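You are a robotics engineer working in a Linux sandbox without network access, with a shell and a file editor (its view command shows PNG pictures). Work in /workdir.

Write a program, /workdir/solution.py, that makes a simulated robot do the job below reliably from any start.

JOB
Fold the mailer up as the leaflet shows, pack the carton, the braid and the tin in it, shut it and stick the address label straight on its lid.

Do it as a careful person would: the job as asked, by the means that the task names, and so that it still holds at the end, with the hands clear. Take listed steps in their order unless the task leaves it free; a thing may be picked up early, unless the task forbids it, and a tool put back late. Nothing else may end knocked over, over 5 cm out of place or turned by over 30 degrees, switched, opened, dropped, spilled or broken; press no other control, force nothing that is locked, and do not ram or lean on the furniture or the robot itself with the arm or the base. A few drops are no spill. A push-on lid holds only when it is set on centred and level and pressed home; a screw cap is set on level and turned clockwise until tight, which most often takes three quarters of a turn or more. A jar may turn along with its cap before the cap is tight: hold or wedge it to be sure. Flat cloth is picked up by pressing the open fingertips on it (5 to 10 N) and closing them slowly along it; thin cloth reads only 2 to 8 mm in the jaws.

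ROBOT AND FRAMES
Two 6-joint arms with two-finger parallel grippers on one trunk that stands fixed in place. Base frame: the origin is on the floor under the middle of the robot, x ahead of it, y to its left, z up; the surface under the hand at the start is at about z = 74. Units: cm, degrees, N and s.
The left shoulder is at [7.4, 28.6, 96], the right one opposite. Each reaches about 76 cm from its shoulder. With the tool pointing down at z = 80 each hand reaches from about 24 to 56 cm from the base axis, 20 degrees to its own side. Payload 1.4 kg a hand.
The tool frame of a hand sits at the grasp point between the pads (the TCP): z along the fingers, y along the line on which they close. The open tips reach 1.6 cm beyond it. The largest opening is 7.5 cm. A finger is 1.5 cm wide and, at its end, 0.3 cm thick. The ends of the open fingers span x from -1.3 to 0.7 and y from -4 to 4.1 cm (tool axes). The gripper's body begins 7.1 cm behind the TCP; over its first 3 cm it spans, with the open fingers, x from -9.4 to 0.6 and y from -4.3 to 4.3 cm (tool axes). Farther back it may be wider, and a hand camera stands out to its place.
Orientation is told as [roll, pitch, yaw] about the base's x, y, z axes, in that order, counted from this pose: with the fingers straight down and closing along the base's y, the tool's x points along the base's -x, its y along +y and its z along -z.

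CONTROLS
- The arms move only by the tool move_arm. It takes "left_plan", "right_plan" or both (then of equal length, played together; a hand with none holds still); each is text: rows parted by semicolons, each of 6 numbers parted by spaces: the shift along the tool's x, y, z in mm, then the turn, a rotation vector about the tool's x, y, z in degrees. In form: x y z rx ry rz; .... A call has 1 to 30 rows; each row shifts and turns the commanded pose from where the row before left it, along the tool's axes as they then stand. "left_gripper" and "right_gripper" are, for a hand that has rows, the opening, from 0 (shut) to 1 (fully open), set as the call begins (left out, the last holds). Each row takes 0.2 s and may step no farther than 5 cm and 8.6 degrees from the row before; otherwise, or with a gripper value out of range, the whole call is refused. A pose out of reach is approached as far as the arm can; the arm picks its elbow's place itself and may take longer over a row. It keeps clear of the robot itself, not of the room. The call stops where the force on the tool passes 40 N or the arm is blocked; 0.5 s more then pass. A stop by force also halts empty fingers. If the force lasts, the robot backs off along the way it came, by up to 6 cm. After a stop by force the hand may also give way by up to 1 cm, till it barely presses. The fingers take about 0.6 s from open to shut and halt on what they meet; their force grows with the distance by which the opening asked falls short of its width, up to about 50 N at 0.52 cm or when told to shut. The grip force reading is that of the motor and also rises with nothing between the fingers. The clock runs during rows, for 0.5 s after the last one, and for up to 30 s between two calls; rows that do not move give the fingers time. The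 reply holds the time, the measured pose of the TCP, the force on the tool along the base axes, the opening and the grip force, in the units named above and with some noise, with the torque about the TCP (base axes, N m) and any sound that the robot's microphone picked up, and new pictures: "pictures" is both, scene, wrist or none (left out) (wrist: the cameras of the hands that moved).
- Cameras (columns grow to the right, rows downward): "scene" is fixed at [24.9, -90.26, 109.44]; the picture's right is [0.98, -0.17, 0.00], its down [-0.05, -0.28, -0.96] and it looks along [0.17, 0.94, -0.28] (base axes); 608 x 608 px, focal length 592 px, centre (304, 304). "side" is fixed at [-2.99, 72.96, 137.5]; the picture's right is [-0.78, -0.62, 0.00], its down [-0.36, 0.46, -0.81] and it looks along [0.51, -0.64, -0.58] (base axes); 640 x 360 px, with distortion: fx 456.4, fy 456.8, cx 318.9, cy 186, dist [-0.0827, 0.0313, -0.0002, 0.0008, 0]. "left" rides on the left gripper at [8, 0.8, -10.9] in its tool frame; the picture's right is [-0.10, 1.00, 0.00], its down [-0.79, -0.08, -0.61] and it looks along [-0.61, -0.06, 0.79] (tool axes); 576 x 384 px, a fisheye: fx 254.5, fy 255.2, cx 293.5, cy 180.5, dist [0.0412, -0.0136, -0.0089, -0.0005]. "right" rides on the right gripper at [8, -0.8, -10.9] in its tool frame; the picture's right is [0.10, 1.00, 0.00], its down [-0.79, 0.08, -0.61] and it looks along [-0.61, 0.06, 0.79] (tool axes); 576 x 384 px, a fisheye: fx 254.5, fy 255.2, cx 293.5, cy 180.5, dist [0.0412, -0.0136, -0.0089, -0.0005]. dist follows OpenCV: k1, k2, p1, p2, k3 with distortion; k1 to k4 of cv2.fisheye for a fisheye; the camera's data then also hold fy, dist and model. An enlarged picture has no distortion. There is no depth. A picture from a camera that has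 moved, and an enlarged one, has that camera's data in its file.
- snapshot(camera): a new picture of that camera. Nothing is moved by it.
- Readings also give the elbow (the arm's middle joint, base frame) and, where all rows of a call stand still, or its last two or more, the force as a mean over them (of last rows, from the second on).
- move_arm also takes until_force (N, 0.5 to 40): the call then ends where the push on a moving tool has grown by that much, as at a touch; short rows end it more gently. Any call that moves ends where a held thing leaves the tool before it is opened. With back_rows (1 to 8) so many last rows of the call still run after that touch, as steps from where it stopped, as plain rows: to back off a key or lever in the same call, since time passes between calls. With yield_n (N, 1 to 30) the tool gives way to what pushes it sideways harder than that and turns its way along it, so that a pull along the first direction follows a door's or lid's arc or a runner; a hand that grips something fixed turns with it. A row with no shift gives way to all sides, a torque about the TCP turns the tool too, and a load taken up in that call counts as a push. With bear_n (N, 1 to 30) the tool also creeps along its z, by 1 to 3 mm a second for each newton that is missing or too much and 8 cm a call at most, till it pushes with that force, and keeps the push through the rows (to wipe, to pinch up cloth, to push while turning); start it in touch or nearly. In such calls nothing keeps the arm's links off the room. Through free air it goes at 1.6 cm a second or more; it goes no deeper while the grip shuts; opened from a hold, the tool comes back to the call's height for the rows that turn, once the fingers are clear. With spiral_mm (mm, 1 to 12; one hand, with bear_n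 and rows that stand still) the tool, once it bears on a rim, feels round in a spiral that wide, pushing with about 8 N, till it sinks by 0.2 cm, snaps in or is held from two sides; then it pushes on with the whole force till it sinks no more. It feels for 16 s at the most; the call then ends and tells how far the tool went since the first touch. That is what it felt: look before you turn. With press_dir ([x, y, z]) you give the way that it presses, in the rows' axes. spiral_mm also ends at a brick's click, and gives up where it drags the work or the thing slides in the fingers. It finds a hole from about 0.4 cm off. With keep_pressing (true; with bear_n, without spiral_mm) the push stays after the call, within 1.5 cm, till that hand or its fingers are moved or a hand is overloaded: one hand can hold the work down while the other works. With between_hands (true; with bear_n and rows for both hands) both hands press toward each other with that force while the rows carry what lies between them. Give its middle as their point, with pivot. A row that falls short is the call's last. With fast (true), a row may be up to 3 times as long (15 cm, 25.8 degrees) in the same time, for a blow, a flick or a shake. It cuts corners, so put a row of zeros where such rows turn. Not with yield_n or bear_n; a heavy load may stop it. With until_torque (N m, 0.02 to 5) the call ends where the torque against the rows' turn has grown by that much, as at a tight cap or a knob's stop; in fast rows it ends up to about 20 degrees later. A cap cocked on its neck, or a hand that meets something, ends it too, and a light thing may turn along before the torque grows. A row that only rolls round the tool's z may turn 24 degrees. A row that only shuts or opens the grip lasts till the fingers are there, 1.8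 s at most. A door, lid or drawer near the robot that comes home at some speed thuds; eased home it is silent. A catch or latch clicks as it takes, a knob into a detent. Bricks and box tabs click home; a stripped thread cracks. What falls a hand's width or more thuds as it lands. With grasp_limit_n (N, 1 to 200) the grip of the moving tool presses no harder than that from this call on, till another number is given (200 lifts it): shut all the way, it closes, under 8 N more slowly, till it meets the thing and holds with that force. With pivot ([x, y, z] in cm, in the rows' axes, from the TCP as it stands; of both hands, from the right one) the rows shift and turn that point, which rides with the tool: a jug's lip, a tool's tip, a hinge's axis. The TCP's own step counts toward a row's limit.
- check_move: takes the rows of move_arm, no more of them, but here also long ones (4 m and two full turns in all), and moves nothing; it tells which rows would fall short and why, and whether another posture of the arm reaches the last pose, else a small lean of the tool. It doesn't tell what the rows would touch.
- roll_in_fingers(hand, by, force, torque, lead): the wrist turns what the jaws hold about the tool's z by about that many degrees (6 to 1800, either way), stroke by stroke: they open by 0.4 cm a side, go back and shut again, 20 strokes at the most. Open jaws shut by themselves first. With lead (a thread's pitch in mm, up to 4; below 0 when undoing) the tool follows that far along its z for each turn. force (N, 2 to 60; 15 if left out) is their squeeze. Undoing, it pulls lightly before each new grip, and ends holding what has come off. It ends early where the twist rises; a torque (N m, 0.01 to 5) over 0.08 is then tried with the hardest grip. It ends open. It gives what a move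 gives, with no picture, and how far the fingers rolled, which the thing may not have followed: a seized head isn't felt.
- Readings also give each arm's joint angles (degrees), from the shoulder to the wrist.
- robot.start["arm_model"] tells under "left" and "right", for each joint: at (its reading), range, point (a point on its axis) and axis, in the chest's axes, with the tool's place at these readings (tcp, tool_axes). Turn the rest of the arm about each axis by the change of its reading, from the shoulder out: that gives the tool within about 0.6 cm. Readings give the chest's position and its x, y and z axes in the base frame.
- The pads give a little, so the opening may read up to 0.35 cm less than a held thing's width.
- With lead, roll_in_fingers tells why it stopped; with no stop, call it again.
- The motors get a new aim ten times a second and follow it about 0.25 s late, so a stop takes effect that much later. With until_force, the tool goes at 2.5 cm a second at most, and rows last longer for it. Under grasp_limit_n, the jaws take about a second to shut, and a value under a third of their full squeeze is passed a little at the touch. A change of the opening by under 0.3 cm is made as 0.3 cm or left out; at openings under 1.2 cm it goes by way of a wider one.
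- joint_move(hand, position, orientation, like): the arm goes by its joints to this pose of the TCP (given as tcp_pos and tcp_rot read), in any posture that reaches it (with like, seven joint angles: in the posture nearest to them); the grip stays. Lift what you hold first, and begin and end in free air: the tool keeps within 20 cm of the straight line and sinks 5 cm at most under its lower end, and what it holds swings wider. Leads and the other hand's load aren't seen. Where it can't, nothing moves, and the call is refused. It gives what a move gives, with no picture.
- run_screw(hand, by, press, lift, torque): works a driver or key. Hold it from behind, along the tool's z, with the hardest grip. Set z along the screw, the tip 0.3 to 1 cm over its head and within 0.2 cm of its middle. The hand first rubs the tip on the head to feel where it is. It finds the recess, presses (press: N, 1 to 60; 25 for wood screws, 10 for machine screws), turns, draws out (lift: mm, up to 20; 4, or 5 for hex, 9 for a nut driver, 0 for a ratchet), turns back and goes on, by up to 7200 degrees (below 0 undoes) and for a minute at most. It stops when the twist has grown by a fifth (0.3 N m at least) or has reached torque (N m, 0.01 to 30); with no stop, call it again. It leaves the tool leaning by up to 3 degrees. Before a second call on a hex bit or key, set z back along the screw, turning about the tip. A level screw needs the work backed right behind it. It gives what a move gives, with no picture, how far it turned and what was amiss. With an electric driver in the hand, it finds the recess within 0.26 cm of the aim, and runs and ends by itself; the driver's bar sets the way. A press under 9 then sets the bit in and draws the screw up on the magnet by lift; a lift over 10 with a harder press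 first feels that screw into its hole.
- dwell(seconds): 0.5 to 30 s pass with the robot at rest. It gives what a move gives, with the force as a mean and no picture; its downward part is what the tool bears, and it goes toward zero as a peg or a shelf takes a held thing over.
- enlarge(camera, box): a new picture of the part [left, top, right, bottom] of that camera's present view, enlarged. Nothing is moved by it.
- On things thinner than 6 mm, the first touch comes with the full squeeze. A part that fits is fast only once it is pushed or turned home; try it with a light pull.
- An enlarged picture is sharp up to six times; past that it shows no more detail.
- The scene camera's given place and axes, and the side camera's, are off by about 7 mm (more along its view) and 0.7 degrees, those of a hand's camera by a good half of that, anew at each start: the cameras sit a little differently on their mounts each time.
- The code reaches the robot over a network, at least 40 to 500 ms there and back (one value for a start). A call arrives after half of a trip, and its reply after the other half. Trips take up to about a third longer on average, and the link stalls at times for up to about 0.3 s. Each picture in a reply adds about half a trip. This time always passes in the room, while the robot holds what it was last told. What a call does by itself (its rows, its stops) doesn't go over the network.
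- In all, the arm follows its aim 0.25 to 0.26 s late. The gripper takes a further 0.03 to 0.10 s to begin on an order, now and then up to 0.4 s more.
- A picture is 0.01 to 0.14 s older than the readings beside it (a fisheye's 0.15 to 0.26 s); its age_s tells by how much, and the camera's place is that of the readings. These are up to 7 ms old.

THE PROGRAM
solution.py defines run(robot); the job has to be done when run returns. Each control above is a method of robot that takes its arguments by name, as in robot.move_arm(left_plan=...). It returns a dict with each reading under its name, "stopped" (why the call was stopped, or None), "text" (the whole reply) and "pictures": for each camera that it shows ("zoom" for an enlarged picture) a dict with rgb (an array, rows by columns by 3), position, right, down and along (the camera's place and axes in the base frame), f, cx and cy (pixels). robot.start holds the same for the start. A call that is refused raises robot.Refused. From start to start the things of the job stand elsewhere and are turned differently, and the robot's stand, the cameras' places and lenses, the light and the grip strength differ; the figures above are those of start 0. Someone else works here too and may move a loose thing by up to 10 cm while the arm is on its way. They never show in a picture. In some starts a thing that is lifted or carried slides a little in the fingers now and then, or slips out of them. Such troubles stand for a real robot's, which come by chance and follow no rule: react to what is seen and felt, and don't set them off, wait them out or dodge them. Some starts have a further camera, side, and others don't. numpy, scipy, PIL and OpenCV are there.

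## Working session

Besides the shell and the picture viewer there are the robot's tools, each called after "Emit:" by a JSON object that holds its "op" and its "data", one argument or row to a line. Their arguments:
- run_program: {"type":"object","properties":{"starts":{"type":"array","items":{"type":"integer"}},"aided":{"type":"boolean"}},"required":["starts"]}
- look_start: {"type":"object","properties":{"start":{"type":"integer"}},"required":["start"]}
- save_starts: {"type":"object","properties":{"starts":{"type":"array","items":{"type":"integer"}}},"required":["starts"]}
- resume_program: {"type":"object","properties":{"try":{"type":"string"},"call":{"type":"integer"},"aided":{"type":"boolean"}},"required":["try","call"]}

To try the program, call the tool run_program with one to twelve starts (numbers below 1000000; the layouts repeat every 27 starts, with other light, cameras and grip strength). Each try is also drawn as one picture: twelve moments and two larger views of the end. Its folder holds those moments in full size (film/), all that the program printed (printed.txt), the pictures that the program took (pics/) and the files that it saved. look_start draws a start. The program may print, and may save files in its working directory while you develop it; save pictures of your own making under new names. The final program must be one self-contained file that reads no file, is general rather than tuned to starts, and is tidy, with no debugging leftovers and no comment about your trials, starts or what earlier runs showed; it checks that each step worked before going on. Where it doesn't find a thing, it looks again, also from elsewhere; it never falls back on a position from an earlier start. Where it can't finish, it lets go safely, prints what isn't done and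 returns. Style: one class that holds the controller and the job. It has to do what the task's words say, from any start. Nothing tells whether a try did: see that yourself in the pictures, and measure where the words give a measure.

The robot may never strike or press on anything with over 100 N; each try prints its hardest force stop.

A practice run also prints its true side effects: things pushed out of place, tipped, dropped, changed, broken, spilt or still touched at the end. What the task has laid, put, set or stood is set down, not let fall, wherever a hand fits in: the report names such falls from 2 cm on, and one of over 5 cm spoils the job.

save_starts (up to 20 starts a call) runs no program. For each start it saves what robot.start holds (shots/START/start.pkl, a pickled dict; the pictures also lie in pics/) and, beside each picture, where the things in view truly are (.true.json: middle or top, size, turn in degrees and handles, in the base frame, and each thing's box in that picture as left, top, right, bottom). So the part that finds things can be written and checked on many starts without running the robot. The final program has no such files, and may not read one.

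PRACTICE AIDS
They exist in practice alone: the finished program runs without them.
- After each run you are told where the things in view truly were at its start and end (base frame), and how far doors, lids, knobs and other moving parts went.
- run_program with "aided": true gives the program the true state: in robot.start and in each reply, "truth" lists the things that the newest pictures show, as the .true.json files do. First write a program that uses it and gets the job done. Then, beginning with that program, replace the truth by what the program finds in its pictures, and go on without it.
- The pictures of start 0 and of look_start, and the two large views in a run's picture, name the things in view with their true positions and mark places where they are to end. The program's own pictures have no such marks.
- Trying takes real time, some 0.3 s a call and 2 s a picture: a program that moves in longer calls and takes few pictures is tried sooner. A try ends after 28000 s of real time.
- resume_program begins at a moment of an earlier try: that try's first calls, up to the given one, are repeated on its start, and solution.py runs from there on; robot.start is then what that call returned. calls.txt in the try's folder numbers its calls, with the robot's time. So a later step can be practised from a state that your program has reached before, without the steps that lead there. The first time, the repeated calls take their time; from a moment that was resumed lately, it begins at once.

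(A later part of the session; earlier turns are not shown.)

```bash
cd /workdir; cat src/3_fold.py; cat lg.sh; cat devh.py
```

```text
    # ------------------------------------------------------------ folding the box

    def measure(self, hands, name, candidates):
        """Looks at one crease and gives its angle."""
        views = [self.view(hand) for hand in hands]
        self.angles[name] = likeliest(views, self.place, self.angles, name, candidates)
        self.find_mailer(views, [name])
        return self.angles[name]

    def astray(self, hand):
        """How far the hand is from where it was sent."""
        return np.linalg.norm(self.where(hand)[0] - self.aim[hand][0])

    def bite(self, hand, at, edge, gap, top=40, force=12):
        """Catches a flat flap's edge with a finger pad and bends it up far enough to stay off the table."""
        self.go(hand, at(0, edge + .45, 8, up=9), grip=gap)
        for _ in range(3):
            self.go(hand, at(0, edge + .45, 8, up=1.2))
            self.go(hand, at(0, edge + .45, 8), at(0, edge + .45, 8, down=12), step=.3)
            self.work(hand, at(0, edge, 8, inward=force, down=9), step=.3, hold=1)
            self.work(hand, at(0, edge, 8, inward=force, down=1),
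                      *[at(a, edge, 8, inward=force, onward=3) for a in range(10, top + 1, 10)])
            caught = self.astray(hand) < 2.2
            self.work(hand, at(top, edge, 8, inward=3, onward=3), at(top - 4, edge + 1.2, 8), at(15, edge + 1.2, 15))
            if caught:
                break

    def crease_back_ear(self, hand):
        """Folds a back ear right over, so that it springs back to stand upright."""
        g, v, edge, gap, name = SIDE[hand], 7.5, 4.65, 4.5, f'{hand} back ear'

        def path(pitch):
            return arc((g * EAR, v, 0), g * U, across(hand, 0, pitch), gap, tip_for(pitch)[0])

        at = path(self.least_pitch(hand, lambda p: [path(p)(0, edge, 8), path(p)(0, edge, 8, up=9), path(p)(90, edge, 28)],
                                   range(5, 41, 5)))
        for _ in range(5):
            self.pin(OTHER[hand], -g * 2.5, v)
            if self.angles.get(name, 0) < 12:
                self.bite(hand, at, edge, gap)
            else:
                self.go(hand, at(15, edge + 1.2, 20, up=8), at(15, edge + 1.2, 20), grip=gap)
            self.go(hand, at(3, edge + .7, 28), at(6, edge - .4, 28), *[at(a, edge - .8, 28) for a in (20, 35, 50)],
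                    *[at(a, edge - 1.1, 28 + (a - 65) / 12, up=.15) for a in range(65, 166, 20)],
                    at(180, edge - 1.1, 37, down=3, up=.6), step=1, hold=2)
            self.peek(hand)
            self.go(hand, *[at(a, edge - .5, 30, up=.3) for a in (150, 120, 90, 65)], at(65, edge + 4, 20), step=2)
            self.unpin()
            if self.measure(HANDS, name, range(0, 131, 5)) > 65:
                return
        raise Trouble(f'the {name} would not fold')

    def park(self, hand, axes, u=18, v=-3, z=14, grip=None):
        self.go(hand, pose((SIDE[hand] * u, v, z), axes), grip=grip)

    def stand_front_wall(self):
        """Folds the front wall well over toward the base, so that it springs back to stand nearly upright."""
        edge, gap = LID - WALL, 4.5
        first, at = (arc((u, -WALL, 0), -V, along('right', 30), gap, .7) for u in (3, 6))
        self.park('right', across('right', 10))
        self.park('right', along('right'), v=-9)
        for _ in range(4):
            self.pin('left', 1.5, 0, 30, force=13)
            self.bite('right', first, edge, gap, 30, 15)
            self.unpin(3)
            self.pin('left', -4, 2.5, 15, force=13, above=3)
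            self.work('right', at(10, edge + 1.2, 20), at(2, edge + .7, 20), at(2, edge - .4, 20),
                      *[at(a, edge - .9, 20, onward=4) for a in (12, 20, 35, 50, 70, 85, 100)],
                      *[at(a, edge - 1.2, 20 + (a - 100) / 4, onward=push) for a, push in ((115, 4), (130, 6), (145, 10))],
                      step=1, hold=1)
            self.robot.dwell(seconds=20)
            self.peek('right')
            self.work('right', *[at(a, edge - 1, 20 + max(0, a - 100) / 4) for a in range(130, 54, -15)],
                      at(55, edge + 2.5, 10, up=4), step=2)
            self.unpin()
            if self.measure(HANDS, 'front', range(0, 91, 5)) > 60:
                self.park('left', across('left', 15))
                self.park('left', along('left', 22), 14, -8)
                return
        raise Trouble('the front wall would not fold')

    def on_front_wall(self, hand, u, z, push=(0, 0, 0)):
        """The pose in which the jaws straddle the front wall and hold it nearly upright."""
        turn = spin(U * 3)
        return pose(turn @ (SIDE[hand] * u, 0, z) - WALL * V, turn @ along(hand, 40), (-.6, 0, TIP), push)

    def crease_front_ear(self, hand):
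        """While one hand holds the front wall, the other sweeps its ear inward and pinches it flat."""
        g, holder, gap, radius, turn = SIDE[hand], OTHER[hand], 4.8, 3.3, spin(U * 3)

        def at(angle, up=0):
            return pose(turn @ (g * (EAR + radius * cos(angle)), radius * sin(angle), 3) + (0, -WALL, up),
                        turn @ along(hand, np.interp(angle, (-35, 60), (22, 40))), (-.6, -g * gap / 2, TIP))

        hold, pinch = self.on_front_wall(holder, 3, 4.5), self.on_front_wall(hand, 5.8, 3)
        self.move({holder: [self.on_front_wall(holder, 3, 11)], hand: [lifted(at(-35, 8), -2 * V)]}, {holder: 4, hand: gap})
        self.go(holder, hold)
        self.go(holder, hold, grip=0, hold=4, grasp_limit_n=40)
        self.move({holder: [self.on_front_wall(holder, 3, 4.5, -7 * Z)], hand: [lifted(at(-35), -2 * V)]}, step=1.5)
        self.go(hand, *[at(a) for a in range(-30, 136, 15)], step=1)
        self.go(hand, pinch, grip=0, hold=4, step=.5, grasp_limit_n=25)
        self.robot.dwell(seconds=1.5)
        self.go(hand, pinch, *[at(a) for a in range(135, 59, -15)], at(60, 8), grip=gap, step=1.5)
        self.go(holder, hold)
        self.go(holder, hold, hold, hold, self.on_front_wall(holder, 3, 11), grip=3)
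        self.angles[f'{hand} front ear'] = 94
        self.look(HANDS, ['front', f'{hand} front ear'])

    def on_back_ear(self, hand, angle, pitch, down=0, back=0):
        """The pose in which the jaws straddle a back ear while the back wall stands at this angle."""
        axes = across(hand, 0, pitch)
        return pose(spin(U * angle) @ (SIDE[hand] * EAR, 4.6, 2.8) + (0, WALL, CARD / 2) - back * axes[:, 2], axes,
                    (0, 0, 0), -down * Z)

    def raise_back_wall(self):
        """Turns the back wall upright by its ears, hand over hand; the left hand then keeps it there."""
        self.move({hand: [pose((SIDE[hand] * 14, -4, 16), along(hand)), pose((SIDE[hand] * 13, 0, 15), across(hand, 0, 10))]
                   for hand in HANDS})
        angle, before = 0, None
        for hand, until in (('left', 36), ('right', 72), ('left', 89)):
            first = self.least_pitch(hand, lambda p: [self.on_back_ear(hand, angle, p, back=b) for b in (0, 6)],
                                     range(45 - until + angle, 46, 3))
            self.go(hand, *[self.on_back_ear(hand, angle, first, back=b) for b in (7, 3)], grip=3)
            self.go(hand, self.on_back_ear(hand, angle, first), step=1)
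            self.go(hand, self.on_back_ear(hand, angle, first), grip=0, hold=4, grasp_limit_n=200)
            if before:
                self.go(OTHER[hand], before(), before(), before(), before(back=7), grip=3)
            self.go(hand, *[self.on_back_ear(hand, a, first + a - angle, 3) for a in np.linspace(angle, until, 5)], step=1)
            self.peek(hand)
            before = lambda back=0, state=(hand, until, first + until - angle): self.on_back_ear(*state, back=back)
            angle = until
        self.holding = 'left', before()
        self.hold(9)
        self.angles.update(back=87, lid=0)
        self.go('right', self.aside('right'))
        self.look(['right'], ['front', 'lid'])

    def held(self, down, roll=0, inward=0):
        """The holding hand's pose when it presses the box down or rolls it up on its own side."""
        hand, (tcp, axes, _) = self.holding
        edge, turn = SIDE[hand] * OUTER * U, spin(V * SIDE[hand] * roll)
        return edge + turn @ (tcp - edge), turn @ axes, np.r_[-SIDE[hand] * inward, 0, -down, 0, 0, 0]

    def hold(self, down, roll=0):
        self.go(self.holding[0], self.held(down, roll), step=1)

    def let_go(self, hand, *onward, gap=3):
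        """Opens the jaws where they are, lifts them off the wall that they held and goes on."""
        here = lifted(self.to_mailer(self.aim[hand]), 0)
        self.go(hand, here)
        self.go(hand, here, here, here, lifted(here, (0, -1.5, 8.5)), *onward, grip=gap, step=2.5)

    def on_side(self, hand, u, z, tilt=0, gap=0):
        """The pose with the inner fingertip at a point, leaning back far enough to clear the lid."""
        return pose((SIDE[hand] * u, .4, z), across(hand, tilt, 32), (0, SIDE[hand] * gap / 2, TIP))

    def round_side(self, hand, z, angle, radius, *rest):
        """The same, with the point given by its angle and radius from a crease of the outer wall."""
        return self.on_side(hand, OUTER + radius * cos(angle), z + radius * sin(angle), *rest)

    def roll_side(self, hand):
        """Gets under a side strip while the other hand tips the box, and stands it up against the ears."""
        holder, gap = OTHER[hand], 5.4

        def at(*place):
            return self.round_side(hand, *place)

        self.move({hand: [self.on_side(hand, 20, 13, 25), self.on_side(hand, 26, 8, 40)],
                   holder: [self.held(3), self.held(2, 8)]}, {hand: 0})
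        self.go(hand, self.on_side(hand, 26, 2.6, 45), self.on_side(hand, 22.4, 2.6, 45), step=1.5)
        self.move({hand: [at(0, 14, 13, 45)], holder: [self.held(3), self.held(12)]}, step=1)
        self.go(hand, *[at(0, a, 13, 45) for a in (22, 33, 45)], step=1.5)
        self.peek(hand)
        self.go(hand, at(0, 50, 12.8, 40, gap), grip=gap, step=1)
        self.go(hand, at(0, 65, 12.5, 38, gap), at(0, 80, 11.5, 35, gap), at(0, 87, 10.5, 35, gap), step=1.5)
        self.move({hand: [at(HEIGHT, *place, gap) for place in ((100, 3.1, 35), (120, 3.3, 32), (140, 3.7, 27))],
                   holder: [self.held(12, 0, push) for push in (3, 5, 4)]}, step=1)
        self.peek(hand)

    def gap(self, hand):
        return self.reply[f'{hand}_finger_gap']

    def seat_tab(self, hand):
        """Rolls the inner wall down between the open jaws and pinches it until its tab is in the slot."""
        gap = 5.4

        def palm(up, down=0):
            return pose((SIDE[hand] * 9, -4.4, HEIGHT + .35 + up), across(hand, 0, 41), (.6, 0, -7.1), -down * Z)

        self.move({hand: [self.round_side(hand, HEIGHT, *place, gap) for place in ((160, 4.2, 20), (180, 4.7, 13))],
                   OTHER[hand]: [self.held(12, 0, 2), self.held(12)]}, step=1)
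        self.go(hand, *[self.on_side(hand, *place, gap) for place in ((4.5, 5.5, 5), (4.3, 3, 0), (4.3, 1.6, 0))], step=1)
        self.peek(hand)
        self.go(hand, self.on_side(hand, 6.7, 1.5, 0, 2.8), grip=2.8, hold=1, step=.7)
        self.go(hand, self.on_side(hand, 8.8, 1.5), grip=0, hold=5, grasp_limit_n=30)
        self.peek(hand)
        if self.gap(hand) < 1.3:
            self.go(hand, self.on_side(hand, 8.9, 1.5), self.on_side(hand, 8.9, 1.5), palm(.5), grip=1.8, step=1)
            self.go(hand, palm(0), palm(0, 8), step=.4, hold=1)
            self.go(hand, palm(0, 8), grip=0, hold=6)
            self.peek(hand)
            self.go(hand, palm(0, 8), grip=2.4, hold=2)
        seated = self.gap(hand) < 2.5
        self.let_go(hand)
        return seated

    def lock_side(self, hand):
        """Presses the rolled side wall down until its tab clicks."""
        g, clicks = SIDE[hand], self.clicks

        def top(up, down=0):
            return pose((g * 8.8, 0, HEIGHT + .15 + up), along(hand, 4, 8), push=-down * Z)

        for _ in range(3):
            if self.seat_tab(hand):
                self.go(hand, lifted(top(4), 2 * g * U), top(2), top(.9), grip=0)
                for force in (10, 14, 18):
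                    self.go(hand, top(0), top(0, force), step=.4, hold=2)
                    self.peek(hand)
                    if self.clicks > clicks:
                        self.go(hand, top(0), top(3), lifted(top(5), 4 * g * U), pose((g * 13, -1.5, 13), across(hand, 0, 25)))
                        self.angles.update({f'{hand} {name}': 90 for name in ('outer', 'top', 'inner')})
                        return
                self.go(hand, top(0), top(6))
            self.go(hand, self.on_side(hand, 14, 14, 35, 5.4), self.on_side(hand, 14, 8.5, 35, 5.4), grip=5.4)
            self.go(hand, self.on_side(hand, 6, 9.3, 30, 5.4), step=1.5)
        raise Trouble(f'the {hand} side wall would not lock')

    def take_by_side(self, hand):
        """Pinches a finished side wall."""
        grip = self.on_side(hand, 9, 3)
        self.go(hand, lifted(grip, (0, -1.5, 8)), grip=4)
        self.go(hand, grip, step=1.5)
        self.go(hand, grip, grip=0, hold=4, grasp_limit_n=200)
        self.holding = hand, grip

    def change_hands(self):
        """The right hand takes the box over and slides it to where the left strip has room."""
        self.take_by_side('right')
        self.let_go('left', self.aside('left'))
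        self.angles.update(back=88, front=88)
        self.look(['left'], ['lid'])
        room = [u + 1j * v for u in range(-37, 13, 2) for v in range(-8, 7, 2)]
        self.shift_box(self.free_place(room, 37.5, 0))
        self.look(['left'], ['lid'])

    def shift_box(self, goal):
        """Slides the box over the table with the right hand, which holds it; the left one keeps beside it."""
        places = np.linspace(self.place, goal, 5)
        self.drive({'right': [self.to_base(self.held(0), place) for place in places],
                    'left': [self.to_base(self.aside('left', place=place), place) for place in places]}, step=1.5, hold=2)
        self.place = np.array(goal, float)
#!/bin/bash
# ./lg.sh [pattern] [n last runs]: log (T lines, stage marks, and matching lines)
for d in $(ls -d /workdir/runs/* | tail -${2:-1}); do [ ${2:-1} -gt 1 ] && echo "#### $d"
cat $d/log.txt | sed -e 's/  */ /g; s/\[ /[/g; s/ \]/]/g; s/\. / /g; s/\.\]/]/g' -e 's/ t [0-9.]* / /' -e 's/ rot \[[^]]*\]//' | awk -v p="${1:-NONE}" '/^ T/{if(!nt){t=$0; sub(/^ T [0-9]* /,"",t); if(t!=lt){if(prev!="")print prev; print}; lt=t}; prev=""; next} /^==|ERR|stop|short|click/||$0~p{print; prev=""; next} {prev=$0}' nt=$NT | cut -c1-260; done


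# ======== dev harness
import pickle, glob, time, traceback
np.set_printoptions(precision=2, suppress=True, linewidth=200)
class Spy:
    def __init__(s, robot): s.r = robot; s.calls = 0; s.start = robot.start; s.Refused = robot.Refused; s.f = open('log.txt', 'w'); s.truth = {}
    def log(s, *a): print(*a, file=s.f, flush=True)
    def __getattr__(s, k):
        def call(**kw):
            r = getattr(s.r, k)(**kw); s.calls += 1; s.last = r
            if k in ('snapshot', 'enlarge') and r.get('truth'):
                T = {t['name']: t for t in r['truth']}; s.truth.update(T)
                s.log('   T', s.calls, ' '.join(''.join(w[0] for w in k[7:].replace('wing', 'Wing').split()) + '=%.1f' % t['now'] for k, t in sorted(T.items()) if abs(t.get('now', 0)) > .5), [T['mailer'][k] for k in ('centre', 'yaw', 'tilt')] if 'mailer' in T else '')
            return r
        return call
class Dev(MailerJob):
    def log(self, *a): self.robot.log(*a)
    def drive(self, ways, *a, **k):
        try: super().drive(ways, *a, **k)
        finally:
            for h in ways:
                p, R, _ = self.to_mailer(self.where(h)); pa, Ra, _ = self.to_mailer(ways[h][-1]); r = self.reply
                self.log(self.robot.calls, h[0], 't', r['t'], 'aim', pa + 1.6 * Ra[:, 2], 'err', p - pa, 'rot', np.round(spin_of(R @ Ra.T), 1), 'F', np.round(np.array(r[h + '_force']) @ frame_of(self.place)[1]), 'g', r[h + '_finger_gap'], r[h + '_grasp_force'], (r['stopped'] or '')[:60], r.get('heard', ''),
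                         *[l[:4] + l[50:130] for l in r['text'].split('\n') if 'short' in l])
    def calibrate(self, s):
        x, m = super().calibrate(s); self.log('== cal', len(s[-1]['views']), round(m, 2), x[:16], x[16:32], x[32:]); return x, m
    def view(self, hand):
        v = super().view(hand); self.keep(v); return v
    def keep(self, v):
        self.robot.kept = self.robot.__dict__.get('kept', []) + [dict({k: x for k, x in v.items() if k not in ('light', 'brown', 'rgb')}, rgb=self.robot.last['pictures'][v['hand']]['rgb'], place=self.place.copy(), angles=dict(self.angles), truth=self.robot.last.get('truth'), call=self.robot.calls)]
    def locate(self, views, creases=(), *a, **k):
        sh = super().locate(views, creases, *a, **k); self.log('== loc %.2f' % sh, self.place, {n: round(float(self.angles[n])) for n in creases}); return sh
    def free_place(self, o, *a):
        g = super().free_place(o, *a); self.log('== goal', g, self.crowding(g[None], o)); return g
    def zoom(self, pt=(0, 0, 5), half=16, cam='scene'):
        c = self.scene; o, B = frame_of(self.place); q = np.array([c['right'], c['down'], c['along']]) @ (o + B @ pt - c['position'])
        x, y = q[:2] / q[2] * c['f'] + [c['cx'], c['cy']]; w = half * c['f'] / q[2]; x = np.clip(x, w, 608 - w); y = np.clip(y, w, 608 - w)
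        self.robot.enlarge(camera=cam, box=[int(x - w), int(y - w), int(x + w), int(y + w)])
    def peek(self, hand='left'): self.robot.snapshot(camera=hand)
def stages(robot, names):
    t0 = time.time(); spy = Spy(robot); k0 = 0
    if robot.start['t'] > .5:
        files = sorted(glob.glob('/workdir/runs/*/ck_*.pkl'))[::-1]
        key = '_%.1f_%.0f.pkl' % (robot.start['t'], 0)
        cand = [(abs(float(f.split('_')[-2]) - robot.start['t']), i, f) for i, f in enumerate(files)]
        for _, _, f in sorted(cand):
            d = pickle.load(open(f, 'rb'))
            if np.allclose(d['pos'], robot.start['left_tcp_pos'] + robot.start['right_tcp_pos'], atol=.3): break
        job = Dev.__new__(Dev); job.__dict__.update(MailerJob(spy).__dict__ if 'arm_model' in robot.start else {'carrying': None}); job.__dict__.update(d['state']); job.robot, job.reply = spy, robot.start; spy.calls, k0 = d['calls'], d['k']
    else:
        job = Dev(spy); job.scene = {k: v for k, v in robot.start['pictures']['scene'].items() if k != 'rgb'}
    try:
        for k, name in enumerate(names):
            if k < k0: continue
            spy.log('==', name, 'from call', spy.calls, 'real %.0f' % (time.time() - t0))
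            exec(name if '(' in name else 'job.' + name + '()', dict(globals(), job=job))
            job.reply = spy.dwell(seconds=.5)
            state = {k: v for k, v in job.__dict__.items() if k not in ('robot', 'reply')}
            pickle.dump(dict(pos=job.reply['left_tcp_pos'] + job.reply['right_tcp_pos'], state=state, calls=spy.calls, k=k + 1), open('ck_%d_%.1f_0.pkl' % (k, job.reply['t']), 'wb'))
    except Exception as e:
        spy.log('ERR', repr(e), *[f'{f.name}:{f.lineno}' for f in traceback.extract_tb(e.__traceback__)[2:]]); job.zoom(half=22)
    spy.log('== end at call', spy.calls, 'real %.0f' % (time.time() - t0)); pickle.dump(spy.__dict__.get('kept', []), open('kept.pkl', 'wb'))
def zoomh(job, hand, pt, half=4):
    v = job.corrected(job.raw_view(hand)); o, B = frame_of(job.place); P = o + B @ np.array(pt, float)
    x, y = project(v, P[None])[0]; w = half * v['f'] / np.linalg.norm(P - v['position']); x = np.clip(x, w, 576 - w); y = np.clip(y, w, 384 - w)
    job.robot.enlarge(camera=hand, box=[int(x - w), int(y - w), int(x + w), int(y + w)])
Dev.zoomh = zoomh
```

```bash
cd /workdir; cat src/4_pack.py src/5_lid.py src/6_label.py
```

```text
    # ------------------------------------------------------------ packing

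    def roomy_place(self, outline, poses, enough):
        """The place near the present one that keeps an outline clear and leaves enough leeway in the poses, and its cost."""
        places = np.stack(np.meshgrid(np.arange(36, 47, 1.5), np.arange(-14, 13, 2), np.arange(-112, -83, 4)), -1).reshape(-1, 3)
        places = np.r_[[self.place], places]
        costs = 2 * self.crowding(places, outline) + np.abs(places - self.place) @ [.03, .03, .015] + .3
        costs[0] -= .3
        best, poses = (np.inf, None), list(poses)
        for k in np.argsort(costs):
            lack = 0
            for n, (hand, target) in enumerate(poses):
                if costs[k] + lack >= best[0]:
                    poses.insert(0, poses.pop(max(0, n - 1)))
                    break
                lack = max(lack, enough - self.leeway(hand, [target], places[k]))
            best = min(best, (costs[k] + lack, k), key=lambda choice: choice[0])
        return places[best[1]], best[0]

    def set_box_aside(self):
        """Slides the finished box to where both hands have room to pack and shut it, and lets go of it."""
        self.angles.update(back=89.5, front=89, lid=0)
        room = [u + 1j * v for u in range(-13, 18, 2) for v in range(-6, 7, 2)]
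        self.go('left', self.aside('left'), grip=OPENING)
        self.shift_box(self.roomy_place(room, self.hard_poses(), 4)[0])
        self.go('left', self.aside('left', 22, -5))
        self.let_go('right', self.aside('right'))
        self.holding = None
        self.look(HANDS, ['lid'])

    def sight_good(self, name):
        """Where the right camera sees one of the goods outside the box, if it does."""
        view = self.view('right')
        mailer = cv2.dilate(cover(view, mailer_rims(self.place, self.angles)), np.ones((15, 15)))
        place, share = find_good(view, good_evidence(view, name) * (1 - mailer), name)
        self.log('== good', name, place, round(share, 2))
        return place if share > .25 else None

    def search_good(self, name):
        """Looks over the tray and round it until one of the goods is seen; gives its place."""
        middle, shoulder = self.tray.mean(0), self.arms['right']['points'][0, :2]
        beside = self.to_base(pose((19, -3, 0), np.eye(3)))[0][:2]
        for spot in [*(middle + [(-3, 0), (7, 3), (8, -9), (-6, -9)]), beside]:
            out = unit(spot - shoulder)
            place = np.r_[shoulder + out * np.clip((spot - shoulder) @ out, 28, 48), np.degrees(np.arctan2(*out[::-1])) - 90]

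            def at(pitch):
                return pose(19 * Z, across('right', 0, pitch))

            pitch = self.least_pitch('right', lambda p: [at(p)], range(0, 46, 5), place)
            self.drive({'right': self.swing('right', at(pitch), place)}, {'right': OPENING}, step=4)
            place = self.sight_good(name)
            if place is not None:
                return place
        return None

    @staticmethod
    def on_good(u, v, z):
        """The pose that holds one of the goods with its underside's middle at a point."""
        return pose((u, v - .2, z + .7), across('right', 0, 34))

    def holds_good(self, name):
        return abs(self.gap('right') - GOODS[name][0][0]) < .7

    def pick_good(self, name, place):
        """Closes in on one of the goods, looking again on the way, and lifts it; tells whether that worked."""
        def ease(place):
            turn = self.aim['right'][1].T @ self.to_base(self.on_good(0, 0, 0), place)[1]
            return min(6, self.leeway('right', [self.on_good(0, 0, z) for z in (0, 4)], place)) - .01 * np.linalg.norm(spin_of(turn))

        def at(up):
            tcp, axes, _ = self.on_good(0, 0, TRAY + up)
            return self.hover('right', tcp + TIP * axes[:, 2], axes, place)

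        for look, up in enumerate((7, 3.2, 3.2, 3.2, 3.2)):
            place = max((place + turn * Z for turn in range(0, 360, 20 if name == 'tin' else 180)), key=ease)
            self.drive({'right': self.swing('right', at(up), place)}, {'right': GOODS[name][0][0] + 1.8})
            seen = self.sight_good(name)
            if seen is None:
                return False
            change = np.r_[seen[:2] - place[:2], 0 if name == 'tin' else (seen[2] - place[2] + 90) % 180 - 90]
            place = place + change
            if look and (np.abs(change) < [1, 1, 10]).all():
                break
        else:
            return False
        self.go('right', at(2), at(0), place=place, step=.7, hold=1)
        self.go('right', at(0), place=place, grip=0, hold=9, grasp_limit_n=7)
        if not self.holds_good(name):
            self.go('right', at(0), at(0), at(0), at(7), place=place, grip=OPENING)
            return False
        self.carrying = name
        self.go('right', at(1), at(2), at(4), at(9), place=place, step=2)
        return True

    def set_good_down(self, name, u, floor):
        """Carries one of the goods over the side wall and sets it down toward the back, clear of the tuck."""
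        self.drive({'right': self.swing('right', self.on_good(22, 0, 10))})
        self.look()
        if not self.holds_good(name):
            raise Trouble(f'the {name} slipped out of the fingers')
        self.go('right', self.on_good(13, -1, 10), self.on_good(u, -1, 9.5), self.on_good(u, .1, 8.5))
        self.go('right', self.on_good(u, .1, floor + 6), self.on_good(u, .1, floor + 2), step=1.2)
        self.go('right', self.on_good(u, .9, floor + .9), self.on_good(u, .9, floor + .1), step=.5, hold=1)
        self.carrying = None
        self.go('right', *[self.on_good(u, .9, floor + .1)] * 3, self.on_good(u, .7, floor + 2), self.on_good(u, .1, 8),
                self.on_good(u + 3, -1, 10), self.aside('right', 10, -7, 13), grip=GOODS[name][0][0] + .8, step=2)

    def lies_in_box(self, name, floor):
        """Looks into the box from above; tells whether one of the goods lies there."""
        looking = [self.hover('right', point, along('right')) for point in ((10, -7, 13), (0, -2, 13))]
        self.drive({'right': self.swing('right', self.aside('right', 10, -7, 13))})
        self.go('right', *looking, grip=OPENING)
        view, (origin, axes) = self.view('right'), frame_of(self.place)
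        corners = origin + np.c_[rectangle(np.array([17, 10])), [floor + THICK] * 4] @ axes.T
        inside = cv2.fillPoly(np.zeros(view['light'].shape, np.uint8), [np.int32(project(view, corners))], 1) > 0
        place, share = find_good(view, np.where(inside, good_evidence(view, name, inside), -1), name, floor)
        self.log('== inside', name, (place[:2] - origin[:2]) @ axes[:2, :2], place[2] - self.place[2], round(share, 2))
        self.go('right', looking[0], self.aside('right', 15, -6))
        return share > .25

    def pack_good(self, name, u, floor):
        """Takes one of the goods from the tray and sets it down in the box."""
        for _ in range(5):
            place = self.search_good(name)
            try:
                if place is not None and not self.pick_good(name, place):
                    continue
                if place is not None:
                    self.set_good_down(name, u, floor)
            except Trouble:
                self.log('== trouble')
                if self.carrying and self.holds_good(name):
                    raise
                self.carrying = None
                self.drive({'right': [lifted(self.aim['right'], Z * max(0, TABLE + 11 - self.aim['right'][0][2]))]})
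            if self.lies_in_box(name, floor):
                return
        raise Trouble(f'the {name} could not be packed')

    def pack(self):
        self.pack_good('carton', -2.8, CARD)
        self.pack_good('braid', 3.1, CARD)
        self.pack_good('tin', -2.8, CARD + THICK)

    # ------------------------------------------------------------ shutting the lid

    def on_lid(self, point, axes, part=(0, 0, TIP), push=(0, 0, 0), **angles):
        """A pose that rides on the lid: the point as on the flat blank, the axes as for the upright lid."""
        turn, shift = panel_frames({**self.angles, **angles})['lid']
        return pose(shift + turn @ point, turn @ spin(-90 * U) @ axes, part, push)

    def pinch_lid(self, hand, out=0, up=0, push=(0, 0, 0), **angles):
        """The pose in which the jaws straddle the lid's side, over its wing."""
        return self.on_lid((SIDE[hand] * (5.5 + out), LID + 6.2 + up, 0), along(hand, 68), push=push, **angles)

    def by_wing(self, hand, angle, out=0, up=0, gap=5.5):
        """The pose with the front fingertip on a wing that stands at this angle."""
        g = SIDE[hand]
        return self.on_lid((g * (WING + 3.8 * cos(angle) + out), LID + 5.8 + up, 3.8 * sin(angle)), along(hand, 68),
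                           (0, g * gap / 2, TIP))

    def poke(self, name, v, force=0, off=0, **angles):
        """The pose with the right hand's shut fingertips on the outside of the lid or the tuck."""
        turn, shift = panel_frames({**self.angles, **angles})[name]
        return pose(shift + turn @ (1, v, -CARD / 2 - off), along('right', 35, 15), tip_for(35), force * turn[:, 2])

    def on_tuck(self, angle, lid=48, force=6, off=0):
        return self.poke('tuck', TUCK + 4.8, force, off, lid=lid, tuck=angle)

    def on_top(self, lid, force=0, off=0):
        return self.poke('lid', TUCK - 1.5, force, off, lid=lid)

    def hard_poses(self):
        """The poses that are hardest to reach in packing the box and shutting it, each with its hand."""
        left = [self.pinch_lid('left', out, lid=lid) for out, lid in ((0, 0), (0, 60), (5, 60))]
        right = [self.on_tuck(0, off=3), self.on_tuck(70), self.on_tuck(115, 60), self.on_good(3, 0, 2), self.on_good(-3, 0, 9)]
        return ([(hand, self.by_wing(hand, -25, 0, up)) for hand in HANDS for up in (0, 4.3)]
                + [('left', target) for target in left] + [('right', target) for target in right])

    def take_by_lid(self):
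        """The left hand comes down over the lid's side and pinches it."""
        self.go('left', lifted(self.pinch_lid('left', 4.5, 4.5), -7 * V), self.pinch_lid('left', 4, 4.5), grip=5)
        self.go('left', self.pinch_lid('left', 2, 1.5), self.pinch_lid('left', .6), step=2)
        self.go('left', self.pinch_lid('left', .6), grip=0, hold=4, grasp_limit_n=200)
        if self.gap('left') < .08:
            raise Trouble('the lid was missed')
        self.go('left', self.pinch_lid('left', .6, 0, -4 * Z))

    def crease_wing(self, hand):
        """Sweeps a wing inward and pinches it flat on the lid."""
        for _ in range(3):
            self.go(hand, self.by_wing(hand, -25, 0, 4.3), self.by_wing(hand, -25), grip=5.5, step=2)
            self.go(hand, *[self.by_wing(hand, a) for a in range(-25, 136, 16)], step=1)
            self.go(hand, self.pinch_lid(hand), grip=0, hold=4, step=.5, grasp_limit_n=200)
            self.peek(hand)
            if self.gap(hand) > .37:
                return
            self.go(hand, *[self.pinch_lid(hand)] * 3, self.pinch_lid(hand, 2, 1.5), self.pinch_lid(hand, 4, 4.5), grip=5.5)
        raise Trouble(f'the {hand} wing would not fold')

    def crease_wings(self):
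        """Creases both wings so that they spring back about square to the lid; the left hand keeps hold of it."""
        self.look(HANDS, ['lid'])
        self.take_by_lid()
        self.go('right', lifted(self.by_wing('right', 0, 0, 4.5), -7 * V), grip=5.5)
        self.crease_wing('right')
        self.go('left', self.pinch_lid('left', .6))
        self.go('left', *[self.pinch_lid('left', .6)] * 3, self.pinch_lid('left', 2, 1.5), self.pinch_lid('left', 4.5, 4.5), grip=4)
        self.crease_wing('left')
        self.go('right', self.pinch_lid('right'), *[self.by_wing('right', a) for a in range(135, 74, -15)],
                self.by_wing('right', 75, 3), grip=5.5, step=1.5)
        self.angles.update({'left wing': 172, 'right wing': 102})

    def shut_lid(self):
        """Brings the lid down, folds the tuck in behind the front wall and presses the lid home."""
        def holder(lid, *push):
            return self.pinch_lid('left', 0, 0, push, lid=lid)

        self.move({'left': [holder(a, 0, 0, -4) for a in range(0, 49, 8)],
                   'right': [lifted(self.on_tuck(0, force=0), (13, 0, 3))]}, {'right': 0}, step=1.5)
        for _ in range(3):
            self.go('right', self.on_tuck(0, force=0, off=3), self.on_tuck(0, force=0, off=.5), step=2)
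            way = [self.on_tuck(a) for a in [*range(10, 61, 10), *range(70, 116, 9)]]
            self.move({'right': way, 'left': [holder(48, 0, -.7 * target[2][1], -4) for target in way]}, step=1, hold=1)
            self.move({'right': [self.on_tuck(115, a) for a in (54, 60)], 'left': [holder(a, 0, -4, -4) for a in (54, 60)]},
                      step=.7, hold=1)
            self.move({'right': [self.on_tuck(110, 60, 0, 1), lifted(self.on_tuck(100, 60, 0, 1), 6 * Z),
                                 self.hover('right', (5, -6, 16), along('right', 20, 10))], 'left': [holder(60, 0, 0, -4)]})
            self.zoom((0, 0, 8))
            self.angles['lid'] = 60
            views = [self.view('right')]
            self.angles['tuck'] = likeliest(views, self.place, self.angles, 'tuck', [0, 20, 40, 60, 110])
            self.log('== tuck', self.angles['tuck'])
            if self.angles['tuck'] > 90:
                break
            self.go('left', holder(54, 0, 0, -4), holder(48, 0, 0, -4), step=1)
        else:
            raise Trouble('the tuck would not go in')
        self.go('right', self.on_top(60, 0, 2))
        self.go('right', self.on_top(60), self.on_top(62, 3), step=.7)
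        self.go('left', holder(60, 0, 0, 0), holder(60, 0, 0, 0), self.pinch_lid('left', 5, lid=60), grip=2.2, step=1)
        self.go('left', lifted(self.pinch_lid('left', 6, lid=60), 5 * Z), self.hover('left', (-15, -3, 16), along('left', 25)))
        self.angles.update({'tuck': 88, 'left wing': 100, 'right wing': 100})
        for force in (12, 17, 22):
            self.go('right', *[self.on_top(a, 3) for a in range(66, 91, 6)], self.on_top(91, force), step=.5, hold=3)
            self.go('right', self.on_top(90), self.on_top(60, 0, 2), self.hover('right', (12, -3, 16), along('right', 15)), grip=OPENING)
            self.angles['lid'] = 91
            views = self.look()
            self.log('== lid', likeliest(views, self.place, self.angles, 'lid', range(55, 92, 4)))
            if likeliest(views, self.place, self.angles, 'lid', range(55, 92, 4)) > 80:
                return
            self.go('right', self.on_top(60, 0, 2), grip=0)
        raise Trouble('the lid would not stay shut')

    # ------------------------------------------------------------ the label

    def spot_label(self):
        """Looks at the feeder until the label is seen from straight in front of it; gives its place."""
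        place, sure = np.r_[self.feeder.mean(0) - (4, 0), -90], False
        for up in (9, 5, 5, 12, 5, 5):
            def at(pitch):
                return pose((0, -3.2, FEEDER + up), across('left', 0, pitch))

            pitch = self.least_pitch('left', lambda p: [at(p)], range(0, 46, 5), place)
            self.drive({'left': self.swing('left', at(pitch), place)}, {'left': OPENING}, step=4)
            seen, share = find_label(self.view('left'), place, FEEDER)
            self.log('== label', seen, share)
            if share > .45:
                if sure and (np.abs(seen - place) < [1.5, 1.5, 6]).all():
                    return seen
                place = seen
            sure = share > .45
        raise Trouble('the label was not found')

    @staticmethod
    def picking(turn, tilt, side):
        """Poses in the label's frame: before its free end, round it, pinching it, and peeling it off."""
        axes, low = edgewise(turn, tilt, side), np.array([0, -2.4, FEEDER + .1])
        back, tip = -unit(axes[:, 2] * [1, 1, 0]), np.array([0, -1.45 - 1.5 * cos(tilt), FEEDER + 1.5 * sin(tilt)])
        return [pose(point, axes) for point in (low + 4 * back + 5 * Z, low + 3.5 * back, low, tip, tip + 2 * Z, tip + 8 * Z)]

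    @staticmethod
    def laying(turn, side, v=0):
        """Poses that set the label's far end on the lid, lower the rest and then back out from under it."""
        return [pose((LABEL_AT, v + along_v, HEIGHT + CARD / 2 + up), edgewise(turn, 40, side))
                for along_v, up in ((-.6, 7.5), (-.6, 5.1), (-1.8, 3.3), (-2.3, 1.1), (-5, 1.3), (-6, 8))]

    def plan_label(self, label):
        """The way of holding the label and the place for the box that leave the left arm most room."""
        room, plans = [u + 1j * v for u in range(-14, 15, 2) for v in range(-6, 7, 2)], []
        for side, turn in ((-1, 0), (-1, 8), (-1, -15), (1, 0), (1, -15), (1, -30)):
            leeway, tilt = max((min(2.5, self.leeway('left', self.picking(turn, tilt, side)[1::2], label)), tilt) for tilt in (45, 38, 30))
            plans.append((2.5 - leeway + abs(turn) / 50 + side / 2, turn, tilt, side))
        best = np.inf,
        for cost, turn, tilt, side in sorted(plans):
            if cost < best[0]:
                place, more = self.roomy_place(room, [('left', self.laying(turn, side)[k]) for k in (0, 4, 5)], 2.5)
                best = min(best, (cost + more, turn, tilt, side, place), key=lambda plan: plan[0])
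        self.log('== plan', best)
        return best[1:]

    def turn_box(self, goal):
        """Slides the shut box to a place between a fingertip of each hand."""
        def at(hand, out, up=0, force=0):
            g = SIDE[hand]
            return pose((g * (OUTER + .35 + out), 0, 3 + up), across(hand, 25, 10), push=-g * force * U)

        self.move({hand: [at(hand, 5, 11), at(hand, 3, 3), at(hand, 1)] for hand in HANDS}, {hand: 0 for hand in HANDS})
        self.move({hand: [at(hand, 0), at(hand, 0, 0, 6)] for hand in HANDS}, step=.4, hold=1)
        self.drive({hand: [self.to_base(at(hand, 0, 0, 6), place) for place in np.linspace(self.place, goal, 5)]
                    for hand in HANDS}, step=1, hold=1)
        self.place = goal
        self.move({hand: [at(hand, 0), at(hand, 1.5), at(hand, 3, 3), at(hand, 5, 11), self.aside(hand)]
                   for hand in HANDS})

    def pick_label(self, label, turn, tilt, side):
        """Pinches the label's free end and peels it off the feeder."""
        above, before, around, pinch, *peeling = self.picking(turn, tilt, side)
        self.drive({'left': self.swing('left', above, label)}, {'left': 3})
        self.go('left', before, place=label, step=2)
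        self.go('left', around, place=label, step=.7, hold=1)
        self.go('left', pinch, place=label, grip=0, hold=5, step=.4, grasp_limit_n=20)
        self.go('left', peeling[0], place=label, step=.5)
        self.go('left', peeling[1], place=label, step=1)

    def dab(self, u, v, up=0, force=0):
        """The pose with the right hand's shut fingertips on the label."""
        return pose((u, v, HEIGHT + CARD / 2 + up), along('right', 40, -12), tip_for(30), -force * Z)

    def lay_label(self, turn, side):
        """Lays the held label on the lid from its far end on, and smooths it down; tells whether it was in the hand."""
        above = self.laying(turn, side)[0]
        self.go('right', self.hover('right', (12.5, 5.5, 15), along('right', 15)), grip=OPENING)
        self.drive({'left': self.swing('left', lifted(above, (-14, -2, 2))) + [self.to_base(above)]}, hold=1)
        tcp, tool, _ = self.where('left')
        (out, askew), share = find_held_label(self.view('right'), tcp + TIP * tool[:, 2], frame_of(self.place)[1] @ spin(-47 * U))
        self.log('== held', np.array([out, askew, share]))
        if share < .4:
            return False
        above, *lowering, out, away = self.laying(turn - askew, side, -.7 * out) if share > .7 else self.laying(turn, side)
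        self.move({'left': [above], 'right': [pose((13, 3, 12), along('right', 40))]}, {'right': 0}, hold=1)
        self.go('left', *lowering, step=.5)
        self.go('right', self.dab(LABEL_AT, 2.8, 3), self.dab(LABEL_AT, 2.8, 1))
        self.go('right', self.dab(LABEL_AT, 2.8), self.dab(LABEL_AT, 2.8, 0, 4), step=.4, hold=2)
        self.go('left', lowering[-1], grip=1, hold=3)
        self.go('left', out, step=.4)
        self.go('left', away, step=2)
        self.drive({'left': self.swing('left', self.aside('left', 23))})
        way = [self.dab(LABEL_AT, 2.8), self.dab(LABEL_AT, 2.8, .8)]
        for k, v in enumerate(np.linspace(3.6, -3.6, 10)):
            u = LABEL_AT + 1.5 * (-1) ** k
            way += [self.dab(u, v, *push) for push in ((.8, 0), (0, 0), (0, 5), (0, 5), (0, 5), (0, 0), (.8, 0))]
        self.go('right', *way, step=.8)
        return True

    def stick_label(self):
        """Takes the label from the feeder and sticks it on the lid."""
        for _ in range(3):
            self.move({hand: [self.aside(hand)] for hand in HANDS}, {hand: OPENING for hand in HANDS})
            label = self.spot_label()
            turn, tilt, side, goal = self.plan_label(label)
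            if np.abs(goal - self.place).max() > .1:
                self.drive({'left': self.swing('left', self.aside('left'))})
                self.turn_box(goal)
                label = self.spot_label()
            self.pick_label(label, turn, tilt, side)
            self.look(['right'])
            if self.lay_label(turn, side):
                break
        else:
            raise Trouble('the label could not be picked up')
        self.go('right', self.dab(LABEL_AT, 0, 6), self.hover('right', (-3, -1, 15), along('right')), grip=OPENING)
        place, share = find_label(self.view('right'), self.place, HEIGHT + CARD / 2, 12)
        self.log('== stuck', place, share)
        self.go('right', self.hover('right', (14, -3, 17), along('right')))
        if share < .5 or abs(place[2] - self.place[2]) > 8:
            raise Trouble('the label is not seen straight on the lid')
```

```bash
cd /workdir; ./lg.sh "cal" 2 | cut -c1-200 | head -70
```

```text
#### /workdir/runs/071_start3
== look_around from call 0 real 0
2 r aim [13 30 25] err [-0.07 -0.2 0] F [1 -1 0] g 7.49 0.1 
 T 3 [[37.0, 0.9, 74.1], -111.0, 0]
== cal 6 0.85 [0.92 -0.02 -1.43 -0.54 2 3.28 -0.29 0.09 0.6 0.07 -0.41 0.01 0.04 0.19 0.46 0.45] [0.73 -0.29 -1.33 0.13 2.49 4.47 -0.72 -0 0.4 -0.09 0.26 -0 0.05 0.18 0.43 0.45] [37.19 0.71 -111.46]
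== square_up from call 11 real 18
== goal [37 1 -90] [0]
16 r aim [11 -6 17] err [-0.1 0.12 -0.25] F [-2 5 0] g 7.49 0.1 
 T 17 [[36.5, 1.2, 74.2], -94.0, 0]
== cal 2 1.01 [0.85 -0.04 -1.29 -0.63 2.03 3.39 -0.28 0.11 0.59 0.06 -0.42 -0.02 0.05 0.18 0.45 0.46] [0.66 -0.26 -1.25 -0.04 2.52 4.3 -0.75 -0.01 0.41 -0.07 0.25 -0.03 0.05 0.18 0.43 0.47] [37.24 0.7
23 r aim [11 -6 17] err [-0.07 0.02 0.15] F [-2 2 -0] g 7.49 0.0 
 T 24 [[36.5, 1.1, 74.2], -94.0, 0]
== cal 2 0.65 [0.81 -0.07 -1.23 -0.68 2.03 3.39 -0.27 0.12 0.6 0.06 -0.41 -0.02 0.05 0.18 0.45 0.47] [0.65 -0.3 -1.13 -0.15 2.55 4.3 -0.75 -0.02 0.4 -0.07 0.24 -0.04 0.05 0.18 0.43 0.48] [37.25 0.75 -
30 r aim [11 -6 17] err [-0.09 -0.01 -0.01] F [-1 5 -1] g 7.49 0.0 
 T 31 [[36.6, 1.2, 74.2], -94.0, 0]
== cal 2 0.64 [0.8 -0.13 -1.13 -0.72 2.03 3.43 -0.27 0.14 0.6 0.05 -0.41 -0.02 0.05 0.18 0.45 0.48] [0.66 -0.35 -1.03 -0.23 2.57 4.29 -0.76 -0.03 0.39 -0.07 0.25 -0.04 0.05 0.18 0.42 0.49] [37.24 0.76
== cal 2 0.72 [0.81 -0.1 -1.16 -0.71 2.03 3.47 -0.27 0.13 0.61 0.03 -0.39 -0.02 0.05 0.18 0.45 0.48] [0.61 -0.39 -0.95 -0.29 2.57 4.23 -0.76 -0.03 0.39 -0.06 0.25 -0.03 0.05 0.18 0.43 0.49] [37.25 0.7
== cal 2 0.6 [0.78 -0.11 -1.15 -0.72 2.03 3.45 -0.27 0.13 0.61 0.03 -0.39 -0.02 0.05 0.18 0.45 0.49] [0.61 -0.41 -0.9 -0.34 2.58 4.25 -0.77 -0.03 0.38 -0.07 0.26 -0.03 0.05 0.18 0.42 0.5] [37.26 0.74 
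ERR Trouble('the blank would not slide to its working place') square_up:986
== end at call 47 real 111
#### /workdir/runs/071_start8
== look_around from call 0 real 0
2 r aim [13 30 25] err [-0.14 -0.06 -0.03] F [-1 1 3] g 7.49 0.2 
 T 3 [[45.6, -2.4, 74.1], -133.0, 0]
== cal 6 0.74 [0.64 -0.55 -0.52 0.35 1.1 -1.64 -0.62 0.06 0.63 -0.01 -0.21 0.04 0.04 0.19 0.41 0.47] [0.15 -0.34 -0.9 0.46 -0.45 3.4 -0.01 0.02 0.06 0.1 -0.14 0.03 0.05 0.18 0.42 0.45] [45.12 -2.2 -13
== square_up from call 11 real 19
== goal [37 -3.5 -90] [0]
16 r aim [11 -6 17] err [-0.31 0.02 -0.14] F [-0 -1 -2] g 7.49 0.0 
 T 17 [[38.4, -3.8, 74.1], -104.0, 0]
== cal 2 0.92 [0.6 -0.33 -0.74 0.36 1.21 -1.59 -0.59 0.06 0.63 -0.04 -0.27 0.08 0.04 0.19 0.42 0.49] [0.16 -0.21 -0.99 0.36 -0.37 3.52 -0.02 -0 0.08 0.08 -0.14 0.01 0.05 0.18 0.42 0.46] [45.23 -2.18 -
23 r aim [11 -6 17] err [-0.16 0.12 -0.07] F [-2 5 0] g 7.49 0.1 
 T 24 [[37.3, -3.9, 74.2], -94.0, 0]
== cal 2 1.16 [0.52 -0.36 -0.7 0.34 1.27 -1.6 -0.6 0.06 0.63 -0.04 -0.27 0.06 0.05 0.18 0.41 0.52] [0.21 -0.23 -0.89 0.25 -0.33 3.6 -0.01 -0.01 0.08 0.06 -0.15 0.02 0.05 0.18 0.42 0.46] [45.25 -2.13 -
== cal 2 0.92 [0.48 -0.32 -0.72 0.32 1.29 -1.6 -0.58 0.05 0.62 -0.05 -0.27 0.05 0.05 0.18 0.41 0.53] [0.2 -0.24 -0.85 0.19 -0.3 3.64 -0.01 -0.01 0.08 0.05 -0.16 0.01 0.05 0.18 0.41 0.47] [45.28 -2.12 
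37 r aim [11 -6 17] err [0.09 -0.24 0.18] F [-1 5 -1] g 7.49 0.0 
 T 38 [[37.2, -3.9, 74.2], -94.0, 0]
== cal 2 0.8 [0.46 -0.29 -0.78 0.34 1.31 -1.58 -0.59 0.05 0.63 -0.07 -0.26 0.06 0.05 0.18 0.41 0.54] [0.19 -0.25 -0.81 0.14 -0.28 3.67 -0.01 -0.01 0.07 0.03 -0.16 -0 0.05 0.18 0.41 0.48] [45.29 -2.12 
== cal 2 0.7 [0.42 -0.3 -0.75 0.33 1.32 -1.59 -0.58 0.04 0.62 -0.08 -0.26 0.06 0.05 0.18 0.41 0.55] [0.2 -0.24 -0.8 0.11 -0.26 3.71 -0.01 -0.01 0.07 0.03 -0.16 -0.01 0.05 0.18 0.41 0.48] [45.3 -2.1 -1
ERR Trouble('the blank would not slide to its working place') square_up:986
== end at call 47 real 130
```

```bash
cd /workdir; grep -v "== cal" runs/071_start8/log.txt | sed -n 8,45p | sed -e 's/  */ /g' | cut -c1-170
```

```text
5 l t 9.2 aim [-20. 36. 20.] err [-0.1 0.06 -0.01] rot [-0.2 0.3 0.5] F [4. 3. 1.] g 7.49 0.0 
5 r t 9.2 aim [20. 36. 20.] err [ 0.09 -0.11 -0.05] rot [ 0. -0.3 -0.4] F [-2. 4. 1.] g 7.49 0.0 
 T 6 [[45.6, -2.4, 74.1], -133.0, 0]
 T 7 [[45.6, -2.4, 74.1], -133.0, 0]
8 l t 14.2 aim [-24. 33. 21.] err [-0.12 0.18 -0.03] rot [ 0.1 -0.2 -0.2] F [ 0. -2. -0.] g 7.49 0.1 
8 r t 14.2 aim [24. 33. 21.] err [0.18 0.1 0.05] rot [ 0.1 -0.3 0.3] F [ 1. -5. -1.] g 7.49 0.0 
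 T 9 [[45.6, -2.4, 74.1], -133.0, 0]
 T 10 [[45.6, -2.4, 74.1], -133.0, 0]
== square_up from call 11 real 19
== goal [ 37. -3.5 -90. ] [0.]
12 l t 20.8 aim [-6.84 -5.47 1.3 ] err [0. 0.03 0.21] rot [-0.3 0.3 -0.2] F [ 0. -1. 2.] g 0.0 42.9 
12 r t 20.8 aim [10.84 1.47 1.3 ] err [0.04 0.2 0.07] rot [ 0.4 -0.1 0.2] F [1. 0. 3.] g 0.0 36.1 
13 l t 23.6 aim [-6.84 -5.47 0.2 ] err [ 0.44 -0.38 -0.13] rot [-0.6 -0.9 -0.2] F [-8. -1. 16.] g 0.0 42.8 
13 r t 23.6 aim [10.84 1.47 0.2 ] err [ 0.68 0.22 -0.14] rot [ 0.2 -0.7 -0.2] F [-5. 1. 18.] g 0.0 35.8 
14 l t 28.1 aim [ 5.18 -13.73 0.2 ] err [-0.48 0.28 -0.19] rot [1.3 1. 0.1] F [-12. 5. 25.] g 0.0 42.9 
14 r t 28.1 aim [13.43 3.39 0.2 ] err [ 0.21 -0.87 0.11] rot [-2.2 -0.4 0.1] F [6. 1. 9.] g 0.0 36.6 
15 l t 31.1 aim [ 5.18 -13.73 8.3 ] err [-0.02 -0.11 -0.2 ] rot [-0.1 0.1 -0.1] F [-1. 0. -2.] g 0.0 43.2 
15 r t 31.1 aim [13.43 3.39 8.3 ] err [-0.11 -0.02 -0.2 ] rot [-0.3 -0.1 -0.1] F [ 1. -1. -2.] g 0.0 36.3 
16 l t 32.6 aim [-11. -6. 17.] err [ 0. -0.12 0.2 ] rot [-0.2 -0.3 0.2] F [-2. -5. -1.] g 7.46 0.0 
16 r t 32.6 aim [11. -6. 17.] err [-0.31 0.02 -0.14] rot [-0.5 0.4 0.1] F [-0. -1. -2.] g 7.49 0.0 
 T 17 [[38.4, -3.8, 74.1], -104.0, 0]
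 T 18 [[38.4, -3.8, 74.1], -104.0, 0]
19 l t 36.9 aim [-9.43 0.87 1.3 ] err [0.03 0.08 0.1 ] rot [ 0.1 0.4 -0.1] F [ 0. -1. 2.] g 0.0 37.9 
19 r t 36.9 aim [9.43 3.13 1.3 ] err [0.01 0.26 0.12] rot [ 0.4 -0.1 -0.4] F [-0. -1. 2.] g 0.0 36.7 
20 l t 39.6 aim [-9.43 0.87 0.2 ] err [-0.01 -0.73 -0.34] rot [-1.2 -0.6 -0. ] F [-2. 10. 20.] g 0.0 37.9 
20 r t 39.6 aim [9.43 3.13 0.2 ] err [-0.09 0.93 0.07] rot [ 1.4 -0.2 -0.4] F [ 1. -0. 6.] g 0.0 36.6 
21 l t 41.6 aim [-9.16 -2.43 0.2 ] err [ 0.2 -0.29 -0.29] rot [-0.6 -0.9 0.2] F [-4. 7. 21.] g 0.0 38.2 
21 r t 41.6 aim [8.64 4.23 0.2 ] err [-0.52 1.17 0.09] rot [ 2.6 0.8 -0.1] F [ 3. -4. 2.] g 0.0 36.8 
22 l t 44.5 aim [-9.16 -2.43 8.3 ] err [ 0.16 0. -0.13] rot [-0.3 -0.1 0.2] F [-0. 2. -2.] g 0.0 38.2 
22 r t 44.5 aim [8.64 4.23 8.3 ] err [ 0.03 -0.15 -0.14] rot [ 0. -0.3 0.1] F [ 1. -0. -2.] g 0.0 37.3 
23 l t 46.2 aim [-11. -6. 17.] err [ 0.14 -0.08 -0.11] rot [-0.2 -0.3 -0.1] F [-2. -1. -2.] g 7.49 0.0 
23 r t 46.2 aim [11. -6. 17.] err [-0.16 0.12 -0.07] rot [0.3 0.4 0.4] F [-2. 5. 0.] g 7.49 0.1 
 T 24 [[37.3, -3.9, 74.2], -94.0, 0]
 T 25 [[37.3, -3.9, 74.2], -94.0, 0]
26 l t 50.6 aim [-9.49 1.67 1.3 ] err [-0.11 0.08 0.24] rot [0.1 0.5 0.4] F [1. 0. 2.] g 0.0 43.3 
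26 r t 50.6 aim [9.49 2.33 1.3 ] err [0.1 0.13 0.47] rot [ 0.2 -0.5 -0.3] F [-0. -0. 3.] g 0.0 42.5 
27 l t 53.0 aim [-9.49 1.67 0.2 ] err [-0.19 -0.28 -0.16] rot [-0.3 0.3 -0. ] F [ 0. 5. 16.] g 0.0 43.2 
27 r t 53.0 aim [9.49 2.33 0.2 ] err [0.15 0.05 0.02] rot [-0.1 -0.7 -0.2] F [1. 1. 6.] g 0.0 42.0 
```

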